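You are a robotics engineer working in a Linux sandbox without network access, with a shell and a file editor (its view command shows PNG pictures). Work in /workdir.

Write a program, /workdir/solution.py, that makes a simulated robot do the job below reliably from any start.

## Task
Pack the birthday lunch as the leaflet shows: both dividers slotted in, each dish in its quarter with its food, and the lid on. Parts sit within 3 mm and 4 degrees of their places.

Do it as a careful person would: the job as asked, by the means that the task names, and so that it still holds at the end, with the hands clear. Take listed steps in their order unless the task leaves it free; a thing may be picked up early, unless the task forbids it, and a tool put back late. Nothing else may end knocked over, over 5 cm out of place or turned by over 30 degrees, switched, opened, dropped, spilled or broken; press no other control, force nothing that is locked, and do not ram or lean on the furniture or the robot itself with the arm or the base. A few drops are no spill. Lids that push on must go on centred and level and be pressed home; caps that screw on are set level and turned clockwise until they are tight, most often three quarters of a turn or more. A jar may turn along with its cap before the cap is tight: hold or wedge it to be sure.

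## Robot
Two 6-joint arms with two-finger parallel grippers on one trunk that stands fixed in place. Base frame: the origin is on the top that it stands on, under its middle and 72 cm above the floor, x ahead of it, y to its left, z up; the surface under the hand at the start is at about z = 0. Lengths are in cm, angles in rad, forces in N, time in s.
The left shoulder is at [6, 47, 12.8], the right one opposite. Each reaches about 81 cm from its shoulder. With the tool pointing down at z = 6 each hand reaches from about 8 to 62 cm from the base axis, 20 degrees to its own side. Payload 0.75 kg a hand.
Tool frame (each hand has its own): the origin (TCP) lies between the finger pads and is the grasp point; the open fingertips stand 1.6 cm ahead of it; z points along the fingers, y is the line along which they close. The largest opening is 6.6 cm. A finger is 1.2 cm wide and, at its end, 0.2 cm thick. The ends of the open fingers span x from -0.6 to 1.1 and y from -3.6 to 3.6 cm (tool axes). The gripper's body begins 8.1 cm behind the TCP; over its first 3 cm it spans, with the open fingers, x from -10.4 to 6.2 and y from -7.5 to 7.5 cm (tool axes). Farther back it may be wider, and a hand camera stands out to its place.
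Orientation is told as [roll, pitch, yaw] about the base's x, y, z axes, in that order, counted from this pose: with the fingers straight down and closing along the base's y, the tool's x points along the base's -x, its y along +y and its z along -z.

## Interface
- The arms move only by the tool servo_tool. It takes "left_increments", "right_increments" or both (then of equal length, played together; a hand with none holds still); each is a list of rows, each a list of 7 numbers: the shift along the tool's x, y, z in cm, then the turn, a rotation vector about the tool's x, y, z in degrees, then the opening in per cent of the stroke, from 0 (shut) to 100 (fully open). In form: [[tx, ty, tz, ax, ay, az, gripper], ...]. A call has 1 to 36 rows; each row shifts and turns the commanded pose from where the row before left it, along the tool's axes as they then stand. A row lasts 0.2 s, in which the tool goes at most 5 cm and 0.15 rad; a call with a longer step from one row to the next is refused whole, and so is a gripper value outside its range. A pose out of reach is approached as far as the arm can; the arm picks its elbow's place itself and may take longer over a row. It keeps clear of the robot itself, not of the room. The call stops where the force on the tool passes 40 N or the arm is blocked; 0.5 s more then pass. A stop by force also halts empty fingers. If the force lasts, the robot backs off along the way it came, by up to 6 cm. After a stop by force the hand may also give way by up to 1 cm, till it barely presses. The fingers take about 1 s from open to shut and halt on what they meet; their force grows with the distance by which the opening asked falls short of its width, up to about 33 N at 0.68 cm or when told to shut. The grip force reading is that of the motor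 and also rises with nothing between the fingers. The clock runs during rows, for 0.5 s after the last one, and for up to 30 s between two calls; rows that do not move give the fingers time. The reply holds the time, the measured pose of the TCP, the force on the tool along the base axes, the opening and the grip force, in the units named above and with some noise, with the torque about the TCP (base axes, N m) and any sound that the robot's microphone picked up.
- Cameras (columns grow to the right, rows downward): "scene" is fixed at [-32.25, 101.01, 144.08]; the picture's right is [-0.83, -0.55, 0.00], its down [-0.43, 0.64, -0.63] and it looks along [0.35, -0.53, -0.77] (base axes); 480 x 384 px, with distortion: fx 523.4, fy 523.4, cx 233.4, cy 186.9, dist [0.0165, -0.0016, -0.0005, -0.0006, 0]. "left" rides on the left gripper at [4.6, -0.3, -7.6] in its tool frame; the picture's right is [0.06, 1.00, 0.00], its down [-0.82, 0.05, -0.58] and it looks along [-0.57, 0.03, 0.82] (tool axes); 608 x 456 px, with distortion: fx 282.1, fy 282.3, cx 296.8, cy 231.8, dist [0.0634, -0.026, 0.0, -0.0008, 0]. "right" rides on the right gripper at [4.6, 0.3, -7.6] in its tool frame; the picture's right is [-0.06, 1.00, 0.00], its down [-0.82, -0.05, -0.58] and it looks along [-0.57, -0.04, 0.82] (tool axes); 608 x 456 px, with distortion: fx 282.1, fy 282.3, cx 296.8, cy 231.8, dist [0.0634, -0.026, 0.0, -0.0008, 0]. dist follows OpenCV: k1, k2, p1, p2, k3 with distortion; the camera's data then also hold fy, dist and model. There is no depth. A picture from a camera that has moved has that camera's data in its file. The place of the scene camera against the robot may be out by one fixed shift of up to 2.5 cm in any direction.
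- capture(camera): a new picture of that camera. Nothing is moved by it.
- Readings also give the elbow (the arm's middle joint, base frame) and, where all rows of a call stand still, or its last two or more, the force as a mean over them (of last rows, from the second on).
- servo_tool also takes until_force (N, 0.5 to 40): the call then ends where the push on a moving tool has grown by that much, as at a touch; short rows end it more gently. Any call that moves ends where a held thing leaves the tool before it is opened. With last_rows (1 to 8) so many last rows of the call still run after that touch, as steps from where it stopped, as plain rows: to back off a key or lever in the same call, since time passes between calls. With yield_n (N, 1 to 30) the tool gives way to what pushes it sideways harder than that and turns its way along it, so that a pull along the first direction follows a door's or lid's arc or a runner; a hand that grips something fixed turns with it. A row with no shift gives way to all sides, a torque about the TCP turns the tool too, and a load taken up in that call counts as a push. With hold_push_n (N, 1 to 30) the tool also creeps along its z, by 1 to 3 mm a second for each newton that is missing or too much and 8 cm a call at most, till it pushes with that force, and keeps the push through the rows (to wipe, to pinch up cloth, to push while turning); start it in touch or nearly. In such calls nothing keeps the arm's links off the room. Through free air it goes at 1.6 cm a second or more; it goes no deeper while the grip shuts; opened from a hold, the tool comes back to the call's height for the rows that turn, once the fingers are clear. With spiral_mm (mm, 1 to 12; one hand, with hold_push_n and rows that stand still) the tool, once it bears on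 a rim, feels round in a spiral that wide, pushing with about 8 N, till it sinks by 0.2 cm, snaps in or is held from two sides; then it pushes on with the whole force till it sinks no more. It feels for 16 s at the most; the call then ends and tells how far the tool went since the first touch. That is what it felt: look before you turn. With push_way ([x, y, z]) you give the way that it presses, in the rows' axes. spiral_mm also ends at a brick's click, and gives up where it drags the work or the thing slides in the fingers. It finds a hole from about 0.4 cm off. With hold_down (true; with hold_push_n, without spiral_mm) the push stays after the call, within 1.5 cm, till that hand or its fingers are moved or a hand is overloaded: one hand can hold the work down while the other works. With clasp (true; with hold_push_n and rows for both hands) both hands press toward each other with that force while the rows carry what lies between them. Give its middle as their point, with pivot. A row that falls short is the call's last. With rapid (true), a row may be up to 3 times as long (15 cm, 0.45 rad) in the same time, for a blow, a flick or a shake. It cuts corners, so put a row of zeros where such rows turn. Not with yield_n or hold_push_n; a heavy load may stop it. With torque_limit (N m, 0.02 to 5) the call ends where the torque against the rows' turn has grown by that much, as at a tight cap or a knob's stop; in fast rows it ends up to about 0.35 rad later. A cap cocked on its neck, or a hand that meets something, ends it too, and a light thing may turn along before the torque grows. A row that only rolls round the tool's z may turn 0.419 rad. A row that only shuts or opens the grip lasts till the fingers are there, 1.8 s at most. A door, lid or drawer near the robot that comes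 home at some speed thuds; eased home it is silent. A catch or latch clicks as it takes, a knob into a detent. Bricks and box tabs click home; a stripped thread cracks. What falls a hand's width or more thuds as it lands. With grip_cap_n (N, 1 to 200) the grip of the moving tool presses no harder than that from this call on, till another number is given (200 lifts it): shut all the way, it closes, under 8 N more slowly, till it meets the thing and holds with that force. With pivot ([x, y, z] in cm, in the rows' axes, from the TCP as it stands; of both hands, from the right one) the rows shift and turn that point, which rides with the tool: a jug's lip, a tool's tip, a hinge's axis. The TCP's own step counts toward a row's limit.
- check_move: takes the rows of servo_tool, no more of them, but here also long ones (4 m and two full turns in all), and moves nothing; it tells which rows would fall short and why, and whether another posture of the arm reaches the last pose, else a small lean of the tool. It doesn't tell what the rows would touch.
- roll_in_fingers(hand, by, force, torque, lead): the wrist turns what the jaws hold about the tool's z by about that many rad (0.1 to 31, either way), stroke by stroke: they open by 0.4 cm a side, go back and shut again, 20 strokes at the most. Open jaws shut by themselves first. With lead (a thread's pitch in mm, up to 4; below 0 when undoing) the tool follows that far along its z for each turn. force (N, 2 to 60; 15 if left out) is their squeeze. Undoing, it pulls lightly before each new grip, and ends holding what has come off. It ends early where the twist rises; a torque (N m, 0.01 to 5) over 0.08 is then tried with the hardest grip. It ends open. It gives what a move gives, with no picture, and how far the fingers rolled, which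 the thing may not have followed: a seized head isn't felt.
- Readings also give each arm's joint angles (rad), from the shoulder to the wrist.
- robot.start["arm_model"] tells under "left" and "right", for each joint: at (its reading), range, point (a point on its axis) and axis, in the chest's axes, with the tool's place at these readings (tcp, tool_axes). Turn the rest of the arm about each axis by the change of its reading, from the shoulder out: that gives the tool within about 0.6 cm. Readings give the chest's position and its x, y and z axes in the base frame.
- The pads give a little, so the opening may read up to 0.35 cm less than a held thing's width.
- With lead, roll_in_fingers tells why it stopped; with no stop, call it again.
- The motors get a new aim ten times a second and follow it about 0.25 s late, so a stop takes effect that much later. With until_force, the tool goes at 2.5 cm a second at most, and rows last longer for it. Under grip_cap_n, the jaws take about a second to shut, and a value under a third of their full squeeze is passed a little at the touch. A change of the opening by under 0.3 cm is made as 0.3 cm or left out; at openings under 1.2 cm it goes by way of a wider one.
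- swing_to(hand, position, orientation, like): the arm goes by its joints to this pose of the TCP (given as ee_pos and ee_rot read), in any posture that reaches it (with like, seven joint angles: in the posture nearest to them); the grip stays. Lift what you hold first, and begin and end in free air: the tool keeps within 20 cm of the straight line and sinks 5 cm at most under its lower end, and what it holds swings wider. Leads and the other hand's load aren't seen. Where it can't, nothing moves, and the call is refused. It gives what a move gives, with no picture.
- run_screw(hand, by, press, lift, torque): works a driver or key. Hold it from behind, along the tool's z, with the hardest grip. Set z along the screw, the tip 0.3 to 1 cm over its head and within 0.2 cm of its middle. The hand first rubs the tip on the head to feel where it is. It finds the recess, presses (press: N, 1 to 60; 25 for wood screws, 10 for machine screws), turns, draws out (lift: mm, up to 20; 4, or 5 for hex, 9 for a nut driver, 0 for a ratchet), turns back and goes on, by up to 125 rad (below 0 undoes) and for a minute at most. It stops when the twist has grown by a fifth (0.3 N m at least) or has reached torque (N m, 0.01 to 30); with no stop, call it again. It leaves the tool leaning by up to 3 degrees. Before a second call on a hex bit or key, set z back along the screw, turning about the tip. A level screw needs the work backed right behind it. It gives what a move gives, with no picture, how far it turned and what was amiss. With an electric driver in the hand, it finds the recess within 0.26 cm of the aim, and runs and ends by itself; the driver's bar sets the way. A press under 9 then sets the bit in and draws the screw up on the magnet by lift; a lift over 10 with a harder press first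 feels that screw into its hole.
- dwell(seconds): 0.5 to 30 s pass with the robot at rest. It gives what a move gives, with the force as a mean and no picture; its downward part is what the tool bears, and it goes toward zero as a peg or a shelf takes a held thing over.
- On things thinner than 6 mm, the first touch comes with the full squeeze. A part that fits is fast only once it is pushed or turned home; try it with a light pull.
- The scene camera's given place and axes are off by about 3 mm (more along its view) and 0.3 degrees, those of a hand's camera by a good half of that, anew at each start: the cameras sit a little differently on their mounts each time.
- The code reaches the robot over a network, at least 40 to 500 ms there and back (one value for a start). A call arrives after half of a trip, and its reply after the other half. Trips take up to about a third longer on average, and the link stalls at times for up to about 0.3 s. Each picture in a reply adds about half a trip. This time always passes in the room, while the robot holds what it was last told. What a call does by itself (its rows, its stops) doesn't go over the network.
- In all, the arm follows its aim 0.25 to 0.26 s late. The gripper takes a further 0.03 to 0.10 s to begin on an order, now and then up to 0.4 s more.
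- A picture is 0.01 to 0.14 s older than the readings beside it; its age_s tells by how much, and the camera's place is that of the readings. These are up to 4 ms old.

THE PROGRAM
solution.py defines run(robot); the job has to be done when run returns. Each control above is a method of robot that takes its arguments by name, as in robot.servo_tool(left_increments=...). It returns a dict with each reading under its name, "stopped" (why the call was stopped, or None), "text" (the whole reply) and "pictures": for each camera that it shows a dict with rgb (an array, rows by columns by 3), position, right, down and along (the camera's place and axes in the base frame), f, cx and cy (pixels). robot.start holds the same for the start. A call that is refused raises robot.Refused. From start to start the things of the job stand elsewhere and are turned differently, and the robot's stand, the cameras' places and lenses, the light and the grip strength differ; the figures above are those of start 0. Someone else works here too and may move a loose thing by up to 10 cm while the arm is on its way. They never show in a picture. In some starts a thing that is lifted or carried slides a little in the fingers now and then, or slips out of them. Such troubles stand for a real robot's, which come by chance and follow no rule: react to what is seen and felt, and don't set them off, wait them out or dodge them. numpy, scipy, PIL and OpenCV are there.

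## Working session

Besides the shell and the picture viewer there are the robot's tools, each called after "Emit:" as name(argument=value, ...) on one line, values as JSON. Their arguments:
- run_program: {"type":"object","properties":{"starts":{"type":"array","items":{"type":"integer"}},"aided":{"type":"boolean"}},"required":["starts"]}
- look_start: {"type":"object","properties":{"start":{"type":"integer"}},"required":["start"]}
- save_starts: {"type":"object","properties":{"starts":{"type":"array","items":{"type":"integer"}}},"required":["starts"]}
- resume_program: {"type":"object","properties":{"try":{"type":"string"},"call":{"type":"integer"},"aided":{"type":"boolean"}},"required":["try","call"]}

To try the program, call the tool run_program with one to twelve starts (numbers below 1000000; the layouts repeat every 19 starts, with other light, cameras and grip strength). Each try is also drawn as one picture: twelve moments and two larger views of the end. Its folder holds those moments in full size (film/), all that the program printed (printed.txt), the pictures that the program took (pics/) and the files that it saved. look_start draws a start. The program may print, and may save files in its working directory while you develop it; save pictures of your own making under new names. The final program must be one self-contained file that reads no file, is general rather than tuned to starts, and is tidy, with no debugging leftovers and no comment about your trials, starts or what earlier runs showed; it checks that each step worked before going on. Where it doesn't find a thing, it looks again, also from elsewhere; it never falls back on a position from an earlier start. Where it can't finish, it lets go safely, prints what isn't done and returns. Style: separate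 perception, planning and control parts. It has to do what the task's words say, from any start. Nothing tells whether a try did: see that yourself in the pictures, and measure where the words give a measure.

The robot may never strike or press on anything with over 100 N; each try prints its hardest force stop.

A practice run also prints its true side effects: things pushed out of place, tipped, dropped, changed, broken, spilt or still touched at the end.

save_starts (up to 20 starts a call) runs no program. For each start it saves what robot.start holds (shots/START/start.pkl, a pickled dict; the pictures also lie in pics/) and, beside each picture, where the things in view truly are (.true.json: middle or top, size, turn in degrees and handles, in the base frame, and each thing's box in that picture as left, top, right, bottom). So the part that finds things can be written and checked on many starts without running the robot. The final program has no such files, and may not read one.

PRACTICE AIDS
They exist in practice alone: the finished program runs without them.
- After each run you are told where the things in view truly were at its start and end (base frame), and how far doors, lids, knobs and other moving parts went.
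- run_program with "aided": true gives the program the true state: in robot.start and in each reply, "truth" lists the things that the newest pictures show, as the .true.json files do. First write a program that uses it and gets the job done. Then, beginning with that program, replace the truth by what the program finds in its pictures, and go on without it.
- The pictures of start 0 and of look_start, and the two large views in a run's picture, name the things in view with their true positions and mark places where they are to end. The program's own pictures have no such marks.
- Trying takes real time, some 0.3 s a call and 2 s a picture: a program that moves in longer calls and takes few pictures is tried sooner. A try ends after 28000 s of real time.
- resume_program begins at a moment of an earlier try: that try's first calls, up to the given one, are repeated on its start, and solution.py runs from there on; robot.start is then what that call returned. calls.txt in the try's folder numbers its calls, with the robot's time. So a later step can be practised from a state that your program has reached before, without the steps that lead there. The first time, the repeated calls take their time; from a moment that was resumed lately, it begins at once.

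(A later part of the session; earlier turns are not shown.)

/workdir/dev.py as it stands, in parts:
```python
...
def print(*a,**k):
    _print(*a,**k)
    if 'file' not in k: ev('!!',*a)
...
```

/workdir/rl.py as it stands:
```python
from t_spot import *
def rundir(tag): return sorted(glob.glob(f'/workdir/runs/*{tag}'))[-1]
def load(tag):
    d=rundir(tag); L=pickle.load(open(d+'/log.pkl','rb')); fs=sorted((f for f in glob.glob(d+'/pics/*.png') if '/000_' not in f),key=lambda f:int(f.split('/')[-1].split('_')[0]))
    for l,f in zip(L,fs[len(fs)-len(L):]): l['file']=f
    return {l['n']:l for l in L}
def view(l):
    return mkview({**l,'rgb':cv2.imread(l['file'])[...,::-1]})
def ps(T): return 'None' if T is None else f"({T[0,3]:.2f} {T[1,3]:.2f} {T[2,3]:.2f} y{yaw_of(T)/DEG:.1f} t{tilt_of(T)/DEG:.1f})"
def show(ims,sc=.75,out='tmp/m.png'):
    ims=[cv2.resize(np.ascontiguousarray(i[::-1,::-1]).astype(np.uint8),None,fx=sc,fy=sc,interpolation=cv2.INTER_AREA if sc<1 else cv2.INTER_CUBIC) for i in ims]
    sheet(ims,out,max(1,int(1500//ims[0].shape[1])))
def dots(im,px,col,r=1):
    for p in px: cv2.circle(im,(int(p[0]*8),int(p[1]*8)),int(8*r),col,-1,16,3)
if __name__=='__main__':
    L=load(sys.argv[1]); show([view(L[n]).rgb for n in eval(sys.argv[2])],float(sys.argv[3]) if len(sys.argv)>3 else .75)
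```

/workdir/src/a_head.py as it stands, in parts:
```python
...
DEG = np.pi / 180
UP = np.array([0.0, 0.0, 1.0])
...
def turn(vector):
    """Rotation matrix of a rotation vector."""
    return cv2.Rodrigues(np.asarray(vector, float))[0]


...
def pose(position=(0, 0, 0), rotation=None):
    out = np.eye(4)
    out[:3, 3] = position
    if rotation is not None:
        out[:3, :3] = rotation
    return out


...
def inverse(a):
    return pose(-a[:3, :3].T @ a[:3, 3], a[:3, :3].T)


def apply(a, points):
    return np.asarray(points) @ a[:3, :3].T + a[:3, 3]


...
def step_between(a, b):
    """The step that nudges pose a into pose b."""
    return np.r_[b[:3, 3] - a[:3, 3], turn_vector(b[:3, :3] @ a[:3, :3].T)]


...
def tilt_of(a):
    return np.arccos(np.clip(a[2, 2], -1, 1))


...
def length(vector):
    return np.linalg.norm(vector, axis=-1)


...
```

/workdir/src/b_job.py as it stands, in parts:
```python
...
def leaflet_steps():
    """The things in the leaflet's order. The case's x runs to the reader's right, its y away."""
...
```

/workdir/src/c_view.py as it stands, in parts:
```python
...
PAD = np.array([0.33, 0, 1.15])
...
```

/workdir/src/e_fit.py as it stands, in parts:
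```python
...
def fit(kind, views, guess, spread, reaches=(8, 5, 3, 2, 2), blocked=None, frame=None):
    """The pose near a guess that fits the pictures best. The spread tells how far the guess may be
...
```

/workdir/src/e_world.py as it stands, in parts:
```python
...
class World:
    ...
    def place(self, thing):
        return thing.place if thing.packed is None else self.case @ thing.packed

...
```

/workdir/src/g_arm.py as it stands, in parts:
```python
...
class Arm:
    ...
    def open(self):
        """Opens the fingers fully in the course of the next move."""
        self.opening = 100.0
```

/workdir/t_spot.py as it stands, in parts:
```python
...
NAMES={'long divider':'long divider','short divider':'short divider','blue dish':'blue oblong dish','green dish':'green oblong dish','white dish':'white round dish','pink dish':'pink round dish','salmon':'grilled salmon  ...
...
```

View /workdir/tmp/m.png

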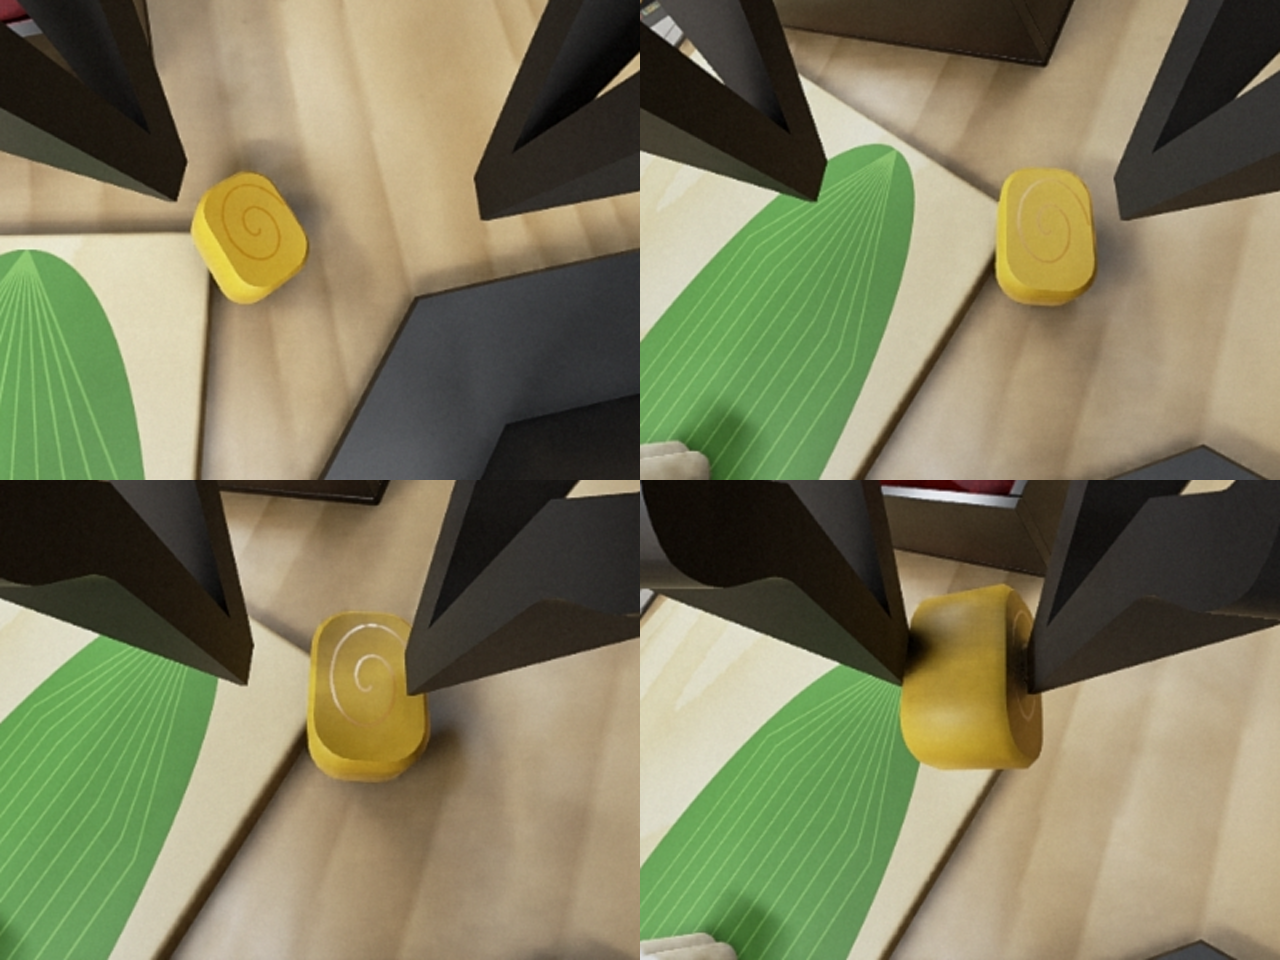

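```bash
cd /workdir && ./py -c "
from rl import *
L=load('022_start8'); ns=[451,453,486,508,805,807]; ns=[min(L,key=lambda m:abs(m-n)) for n in ns]; show([view(L[n]).rgb[:300,130:470] for n in ns],1.4)
"; awk '$1>=756 && $1<=872' runs/022_start8/events.txt | grep -v confirm | cut -c1-150
```

```text
756 locate white dish l 0.99/0.87 (33.08 9.19 0.61 y0.3 t0.0) true(32.9 9.0 0.6 y139.0 t0)
756   home True [0.08 0.01 0.   0.01] (5.83 4.64 0.61 y89.6 t0.0)
760 locate green dish l 0.91/0.81 (23.97 8.67 0.62 y90.1 t0.1) true(23.8 8.5 0.6 y90.0 t0)
760   home False [0.49 0.02 0.47 0.06] (6.25 -4.48 0.62 y179.5 t0.1)
772   took l goal cost 9.7 pitch 4 w 0.21
773   inhand firm [ 0.    0.15  0.37 -9.25 -0.28 -0.14] true(24.0 8.7 6.2 y90.0 t10) (24.35 8.80 6.83 y90.4 t9.8)
776   inhand firm [ 0.    0.01 -0.01 -0.59 -0.02  0.08] true(25.8 2.8 6.5 y90.0 t10) (26.26 2.92 7.16 y90.6 t10.0)
780   inhand firm [ 0.    0.01 -0.   -0.34  0.15 -0.08] true(23.9 8.9 1.6 y90.0 t10) (24.29 9.10 2.26 y90.6 t10.0)
780   rim False (28.38 14.96 0.00 y-89.4 t0.0)
793   steady True 12 [ 0.02 -0.04  0.06 -0.06 -0.2  -0.12]
799 locate green dish l 0.89/0.76 (23.68 8.88 0.62 y88.6 t0.1) true(23.5 8.8 0.6 y88.0 t0)
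799   home True [0.21 0.02 2.05 0.07] (6.02 -4.77 0.62 y178.0 t0.1)
803 locate blue dish l 0.85/0.86 (32.87 20.79 0.62 y-89.9 t0.1) true(32.7 20.6 0.6 y90.0 t0)
803   home True [0.16 0.02 0.55 0.06] (-5.80 4.57 0.62 y-0.6 t0.1)
807 locate omelette l 0.81/1.00 (23.11 7.31 1.00 y87.4 t0.1) true(22.9 7.2 1.0 y-92.0 t180)
807   home False [  0.71   0.   176.74   0.07] (7.57 -5.36 1.00 y176.7 t0.1)
820   took l goal cost 3.5 pitch 0 w 2.69
821   inhand firm [-0.01  0.   -0.   -0.09  0.18  0.02] true(23.2 6.8 7.3 y-93.0 t180) (23.40 6.91 7.31 y87.9 t0.8)
823   inhand firm [-0.01 -0.   -0.   -0.08  0.17 -0.44] true(23.3 4.9 7.0 y90.0 t180) (23.59 5.00 7.05 y-89.2 t0.2)
826   inhand firm [-0.01  0.    0.   -0.13  0.17  0.35] true(23.3 6.8 2.9 y89.0 t180) (23.59 6.94 2.93 y-90.1 t0.6)
827   steady True 0 [ 0.03  0.   -0.1   0.12  0.07  0.02]
833 locate omelette l 0.91/1.00 (23.71 6.96 1.00 y-89.9 t0.0) true(23.5 6.8 1.0 y90.0 t180)
833   home True [0.02 0.   0.54 0.01] (7.92 -4.76 1.00 y-0.5 t0.0)
837 locate omelette l 0.92/1.00 (23.49 11.23 1.00 y-90.5 t0.0) true(23.3 11.1 1.0 y-91.0 t0)
837   home False [0.32 0.   1.08 0.04] (3.67 -4.94 1.00 y-1.1 t0.0)
846   took l goal cost 1.8 pitch 6 w 2.71
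847   inhand firm [-0.13  0.   -0.02  0.08  0.43 -0.05] true(23.3 11.2 7.2 y-91.0 t0) (23.43 11.31 7.22 y-90.4 t0.4)
849   inhand firm [ 0.01  0.    0.01 -0.05  0.44  0.28] true(19.7 12.6 10.2 y-90.0 t0) (19.91 12.77 10.20 y-89.8 t0.5)
853   inhand firm [-0.02  0.    0.    0.04  0.37 -0.07] true(23.5 10.8 3.0 y-89.0 t1) (23.59 10.94 2.99 y-89.1 t0.3)
862   steady True 8 [ 0.04 -0.   -0.    0.13 -0.25 -0.  ]
868 locate omelette l 0.88/1.00 (23.82 10.79 1.00 y-89.2 t0.0) true(23.6 10.7 1.0 y-89.0 t0)
868   home True [0.22 0.   0.11 0.04] (4.10 -4.61 1.00 y0.1 t0.0)
872 locate salmon l 0.90/0.95 (32.90 20.59 1.00 y-88.3 t0.0) true(32.7 20.4 1.0 y-88.0 t0)
872   home True [0.2  0.   1.05 0.01] (-5.62 4.58 1.00 y1.0 t0.0)
```

View /workdir/tmp/m.png

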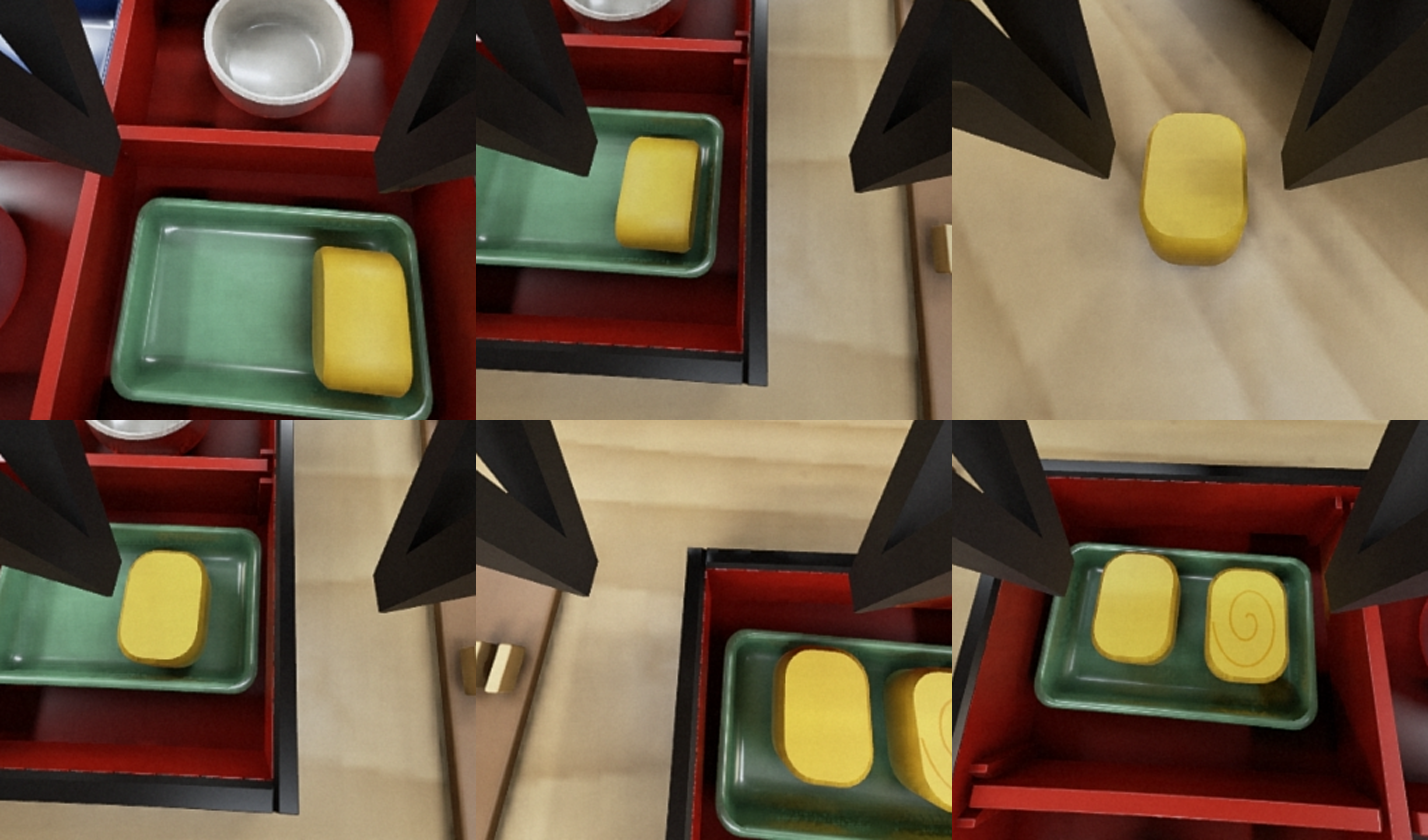

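```bash
cd /workdir && cat > ih.py <<'EOF'
# dataset of in-hand looks with the true displacement from the gripped pose (tool frame)
from rl import *
KINDS={t.name:t.kind for t in leaflet_steps()}
def looks(tag):
    L=load(tag); ns=sorted(L); out=[]; h0=None
    for i,n in enumerate(ns):
        l=L[n]
        if not l['load'] or not l['truth']: h0=None; continue
        kind=KINDS[l['load']]; mid=None
        def true(l,near):
            c=[t for t in l['truth'] if t['name']==NAMES[kind.name]]
            return min(c,key=lambda t:length(np.array(t['centre'])-near)) if c else None
        if h0 is None:
            h0,k=l['held'],0; p=L[ns[i-1]]; mid=apply(l['tool']@h0,kind.middle)
            cand=[(p['case']@pk if pk is not None else pl) for nm,pl,pk,tr in p['things'] if nm==kind.name and pl is not None]
            b=apply(min(cand,key=lambda T:length(T[:2,3]-mid[:2])),kind.middle); t=true(p,b); off=np.array(t['centre'])-b if t else None
        else:
            k+=1; tc=[t for t in l['truth'] if 'lunch case' in t['name']]; nx=L[ns[min(i+1,len(ns)-1)]]
            off=np.r_[np.array(tc[0]['centre'][:2])-nx['case'][:2,3],0] if tc else None
        mid=apply(l['tool']@h0,kind.middle); t=true(l,mid)
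        if t is None or off is None: continue
        d=l['tool'][:3,:3].T@(np.array(t['centre'])-off-mid)
        out.append(dict(tag=tag,n=n,k=k,kind=kind,l=l,h0=h0,d=d,dt=t['tilt']-tilt_of(l['tool']@h0)/DEG))
    return out
def tags(*p): return [d.split('/')[-1] for q in p for d in sorted(glob.glob(f'/workdir/runs/{q}*'))]
EOF
cat > tmp/t.py <<'EOF'
from ih import *
def both(kind,view,held):
    def attempt(seed, spread): return fit(kind, [view], view.tool @ seed, spread, (18, 10, 6, 4, 3, 2, 2), frame=view.tool @ pose(PAD))
    edge_on, droop = kind.seat == "slot", 0.1 if kind.grips[0].lean else 0.012
    firm = attempt(held, (0.03, 0.04, 0.03, 0.003, 0.003, 0.004) if edge_on else (0.2, 0.06, 0.06, droop, 0.012, 0.03))
    loose = (0.03, 0.04, 0.4, 0.003, 0.05, 0.004) if edge_on else (0.3, 0.06, 0.4, droop, 0.1, 0.03)
    slid = max((attempt(pose(PAD + drop * UP, turn((0, swing * DEG, 0))) @ pose(-PAD) @ held, loose) for drop in (0.3, 1.0, 1.7) for swing in (0, 6, -6)), key=lambda s: s.score)
    m=pose(kind.middle); f=lambda s:np.r_[step_between(held@m,inverse(view.tool)@s.place@m)*[1,1,1,57.3,57.3,57.3],s.score]
    return f(firm),f(slid)
R=[]
for tag in tags('022','021')[int(sys.argv[1])::2]:
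    for e in looks(tag):
        if e['n']>900: break
        e['firm'],e['slid']=both(e['kind'],view(e['l']),e['h0']); e['name']=e['kind'].name; del e['l'],e['kind']; R.append(e)
pickle.dump(R,open(f'tmp/ih{sys.argv[1]}.pkl','wb'))
EOF
time (./py tmp/t.py 0 & ./py tmp/t.py 1; wait)
cat > tmp/t2.py <<'EOF'
from ih import *
R=sum((pickle.load(open(f'tmp/ih{i}.pkl','rb')) for i in (0,1)),[])
for name in KINDS:
    for k in (0,1):
        E=[e for e in R if e['name']==name and min(e['k'],1)==k and length(e['d'])<.6]
        if not E: continue
        d=np.array([e['d'] for e in E]); f=np.array([e['firm'] for e in E]); s=np.array([e['slid'] for e in E])
        print(name[:7].ljust(7),k,str(len(E)).rjust(2),'true',d.mean(0),d.std(0),'firm',f.mean(0)[[0,2,4,5,6]],f.std(0)[[0,2,5]],'c',np.corrcoef(d[:,0],f[:,0])[0,1].round(1),'gain',np.sort(s[:,6]-f[:,6])[-2:])
for e in R:
    if length(e['d'])>=.6 or e['slid'][6]>max(e['firm'][6]+.12,.5) and length(e['slid'][:3]-e['firm'][:3])>.3: print(e['tag'],e['n'],e['k'],e['name'][:5],e['d'].round(1),round(e['dt']),'|',e['firm'][[0,2,6]],e['slid'][[0,2,4,6]])
EOF
./py tmp/t2.py
```

```text
long di 0 10 true [0.02 0.01 0.01] [0.11 0.04 0.06] firm [ 0.   -0.01 -0.06  0.02  0.85] [0.01 0.02 0.1 ] c 0.7 gain [0.06 0.2 ]
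long di 1 20 true [-0.   -0.02  0.09] [0.09 0.07 0.07] firm [ 0.   -0.   -0.03 -0.01  0.26] [0.01 0.01 0.12] c 0.7 gain [0.24 0.25]
short d 0  9 true [-0.   -0.01  0.02] [0.06 0.05 0.05] firm [-0.02 -0.03 -0.1   0.01  0.9 ] [0.02 0.03 0.07] c 0.0 gain [0.02 0.02]
short d 1 18 true [-0.01 -0.01  0.04] [0.05 0.05 0.05] firm [-0.02 -0.03 -0.1   0.04  0.76] [0.01 0.03 0.04] c -0.0 gain [0.03 0.04]
pink di 0 14 true [0.   0.01 0.01] [0.07 0.04 0.05] firm [ 0.   -0.03  0.11  0.04  0.85] [0.07 0.03 0.32] c 0.7 gain [0.02 0.18]
pink di 1 26 true [ 0.08 -0.04  0.02] [0.07 0.08 0.04] firm [ 0.01 -0.06 -0.17  0.07  0.9 ] [0.07 0.03 0.18] c 0.7 gain [0.03 0.08]
white d 0 18 true [ 0.02 -0.02  0.02] [0.12 0.07 0.1 ] firm [ 0.01 -0.03 -0.12  0.01  0.83] [0.06 0.07 0.11] c 0.8 gain [0.03 0.04]
white d 1 24 true [ 0.06 -0.01  0.08] [0.12 0.08 0.14] firm [ 0.03 -0.04 -0.13  0.07  0.88] [0.06 0.09 0.15] c 0.8 gain [0.05 0.07]
green d 0 16 true [-0.04  0.03  0.41] [0.13 0.13 0.11] firm [-0.05  0.39 -0.13  0.1   0.84] [0.09 0.09 1.59] c 0.7 gain [0.03 0.1 ]
green d 1 21 true [-0.01 -0.04  0.28] [0.13 0.11 0.35] firm [-0.01  0.36 -0.19 -0.32  0.79] [0.11 0.1  1.59] c 0.9 gain [0.12 0.12]
blue di 0  8 true [-0.11  0.06  0.37] [0.1  0.11 0.16] firm [-0.04  0.33 -0.05 -0.65  0.82] [0.1  0.14 0.91] c 0.6 gain [0.14 0.42]
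blue di 1 10 true [-0.01  0.03  0.44] [0.06 0.17 0.12] firm [ 0.01  0.36 -0.05 -0.37  0.84] [0.06 0.13 0.61] c 0.5 gain [0.13 0.47]
omelett 0 25 true [-0.01 -0.    0.04] [0.11 0.06 0.08] firm [-0.01  0.02  0.23 -0.02  0.74] [0.13 0.04 0.64] c 0.7 gain [0.14 0.39]
omelett 1 38 true [ 0.03 -0.03  0.04] [0.09 0.08 0.1 ] firm [-0.03  0.01  0.2  -0.25  0.75] [0.08 0.04 0.61] c 0.5 gain [0.17 0.2 ]
salmon  0  9 true [-0.08 -0.    0.02] [0.13 0.04 0.06] firm [-0.06 -0.01 -0.44  0.64  0.62] [0.1  0.03 0.55] c 0.7 gain [0.2  0.21]
salmon  1 18 true [-0.04  0.02  0.02] [0.1  0.06 0.06] firm [-0.09  0.   -0.33  0.64  0.69] [0.13 0.05 0.51] c 0.7 gain [0.15 0.18]
rice    0  8 true [-0.01  0.    0.01] [0.06 0.04 0.03] firm [-0.02  0.02  0.3   0.08  0.66] [0.06 0.02 0.4 ] c 0.3 gain [0.03 0.03]
rice    1 16 true [ 0.01 -0.05  0.04] [0.07 0.03 0.06] firm [-0.02 -0.   -0.06  0.03  0.69] [0.06 0.02 0.32] c 0.7 gain [0.02 0.04]
pumpkin 0 12 true [ 0.01 -0.03  0.05] [0.09 0.06 0.05] firm [ 0.   -0.01  0.29 -0.11  0.65] [0.07 0.04 0.32] c 0.8 gain [0.04 0.06]
pumpkin 1 14 true [-0.06  0.    0.07] [0.1  0.08 0.13] firm [-0.05  0.04  0.24  0.43  0.6 ] [0.08 0.04 0.98] c 0.0 gain [0.16 0.16]
lid     0 11 true [ 0.04 -0.03  0.02] [0.08 0.04 0.03] firm [-0.11  0.01  0.09  0.05  0.62] [0.17 0.02 0.15] c -0.2 gain [0.01 0.01]
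lid     1  8 true [ 0.01 -0.05  0.13] [0.2  0.06 0.14] firm [ 0.09  0.   -0.29  0.12  0.62] [0.11 0.03 0.11] c 0.4 gain [0.01 0.08]
022_start10 280 1 green [-0.2 -0.2  0.6] 9 | [-0.11  0.54  0.83] [-0.11  0.61 -1.05  0.86]
022_start10 322 1 blue  [-0.1  0.1  0.7] 10 | [-0.13  0.54  0.97] [-0.13  0.55 -0.02  0.97]
022_start10 325 2 blue  [-0.1  0.1  0.7] 11 | [-0.1   0.19  0.71] [-0.13  0.57  0.04  0.98]
022_start4 498 1 omele [-0.1 -0.   0. ] 1 | [-0.03  0.03  0.63] [-0.11  0.35  0.43  0.78]
022_start6 284 0 blue  [-0.2  0.1  0.4] 9 | [0.05 0.03 0.52] [-0.13  0.46 -0.3   0.94]
022_start6 287 1 blue  [-0.2  0.2  0.6] 7 | [0.06 0.07 0.47] [-0.21  0.53  0.05  0.93]
022_start6 290 2 blue  [-0.1  0.2  0.5] 7 | [0.06 0.05 0.47] [-0.13  0.49 -0.74  0.94]
022_start8 320 1 green [-0.2  0.   0.9] 10 | [-0.21  0.67  0.56] [-0.21  0.8   0.32  0.92]
022_start8 323 2 green [-0.2  0.1  0.9] 9 | [-0.22  0.44  0.34] [-0.21  0.78  0.6   0.97]
022_start8 360 1 blue  [0.1 0.  0.6] 10 | [0.07 0.48 0.97] [ 0.07  0.48 -0.08  0.97]
022_start8 434 0 omele [-0.1 -0.2  0.2] 66 | [0.22 0.03 0.42] [-0.29  1.05  2.44  0.54]
022_start8 467 0 omele [ 0.3 -0.   0.4] 1 | [0.46 0.07 0.51] [ 0.25  0.66 -2.65  0.89]
021_start1 69 0 long  [ 0.3 -0.   1.8] 4 | [0.   0.01 0.29] [0.14 1.85 3.09 0.92]
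021_start1 71 1 long  [ 8.2 -8.6  1. ] 7 | [0.02 0.05 0.25] [-0.06  0.51 -1.62  0.37]
021_start1 73 2 long  [0.4 0.2 1.8] 7 | [0.   0.   0.12] [0.09 1.6  6.06 0.47]
021_start1 76 3 long  [ 0.4 -0.   1.7] 1 | [0.   0.01 0.08] [0.08 0.66 5.49 0.12]
021_start1 91 4 long  [0.  0.1 1.5] 0 | [-0.    0.    0.12] [0.1  0.42 6.41 0.17]
021_start1 102 5 long  [0.4 0.1 1.5] 2 | [0.   0.01 0.31] [0.01 1.61 4.19 0.94]
021_start1 109 6 long  [0.4 0.1 1.4] 0 | [0.  0.  0.4] [-0.01  1.51 -0.16  0.87]
021_start1 120 7 long  [0.5 0.1 1.1] 1 | [0.   0.01 0.38] [0.11 1.25 3.4  0.92]
021_start1 131 8 long  [0.4 0.2 1. ] 0 | [0.   0.01 0.46] [0.03 1.06 0.88 0.89]
022_start5 196 1 green [-0.5 -0.2  1.2] 9 | [-0.42  0.67  0.53] [-0.44  1.09  1.9   0.85]
022_start5 203 2 green [-0.5 -0.2  1.2] 8 | [-0.41  0.4   0.41] [-0.43  1.08  2.14  0.92]
022_start7 129 1 pink  [-0.2 -0.1  0.7] 0 | [-0.01  0.36  0.84] [-0.1   0.56  0.12  0.89]
022_start7 132 2 pink  [-0.2  0.1  0.7] 1 | [-0.02  0.37  0.83] [-0.11  0.57 -0.26  0.91]
022_start7 302 1 green [-0.1 -0.3  0.5] 8 | [-0.13  0.49  0.82] [-0.13  0.51  0.17  0.81]
022_start7 337 1 blue  [-0.5  0.4  1.1] 9 | [-0.34  0.46  0.42] [-0.35  1.04  1.43  0.91]
022_start7 340 2 blue  [-0.5  0.2  1.1] 9 | [-0.34  0.46  0.38] [-0.34  1.02  1.49  0.96]
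022_start7 617 1 lid [ 0.1 -0.1  0.7] 0 | [0.36 0.09 0.54] [ 0.33  0.58 -1.15  0.67]
022_start7 625 2 lid [ 0.1 -0.   0.6] -1 | [0.37 0.07 0.56] [ 0.35  0.52 -0.03  0.64]
021_start3 485 0 salmo [-0.   0.  -0.1] 0 | [-0.07 -0.    0.58] [-0.19  0.27 -5.84  0.78]
real	1m37.783s
user	2m40.761s
sys	0m3.507s
```

```bash
cd /workdir && ./py -c "
from rl import *
L=load('022_start5'); M=load('022_start7'); show([view(L[n]).rgb[:330,110:490] for n in (193,196,203)]+[view(M[n]).rgb[:330,110:490] for n in (334,337,340)],1.3)
"; sed -n '190,196p' runs/022_start5/texts.txt | cut -c1-110;  sed -n '331,337p' runs/022_start7/texts.txt | cut -c1-110
```

```text
190 servo_tool left t=296.1 pos=[39.02, 18.66, 3.48] F=[0.5, -1.0, 1.8] w=1.89 ff=0.0 | left joints allow a tu
191 servo_tool left t=297.3 pos=[39.02, 18.71, 3.32] F=[-0.7, 0.0, 5.9] w=0.37 ff=32.7 | left joints allow a t
192 servo_tool left t=298.9 pos=[39.05, 18.58, 9.81] F=[-0.1, -0.5, -2.4] w=0.22 ff=33.2 | left joints allow a
193 capture left t=None pos=None F=None w=None ff=None | taken
194 servo_tool left t=300.2 pos=[39.02, 18.65, 10.63] F=[-0.7, -1.1, -3.0] w=0.22 ff=33.5 | left joints allow 
195 servo_tool left t=306.5 pos=[28.36, -10.05, 9.82] F=[-2.4, 6.0, -1.5] w=0.22 ff=32.8 | left joints allow a
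196 capture left t=None pos=None F=None w=None ff=None | taken
331 servo_tool left t=629.6 pos=[47.33, 30.05, 3.75] F=[-0.4, -1.1, 1.1] w=1.86 ff=0.1 | left joints allow a t
332 servo_tool left t=631.2 pos=[47.33, 30.09, 3.7] F=[0.2, 0.1, 5.9] w=0.34 ff=32.5 | left joints allow a tur
333 servo_tool left t=633.2 pos=[47.27, 29.96, 9.94] F=[1.1, -0.1, -2.7] w=0.22 ff=33.3 | left joints allow a 
334 capture left t=None pos=None F=None w=None ff=None | taken
335 servo_tool left t=635.3 pos=[47.26, 29.96, 10.88] F=[-0.1, -0.5, -2.7] w=0.22 ff=33.0 | left joints allow 
336 servo_tool left t=643.2 pos=[34.03, 2.45, 13.39] F=[-3.2, 4.0, -1.7] w=0.22 ff=33.0 | left joints allow a 
337 capture left t=None pos=None F=None w=None ff=None | taken
```

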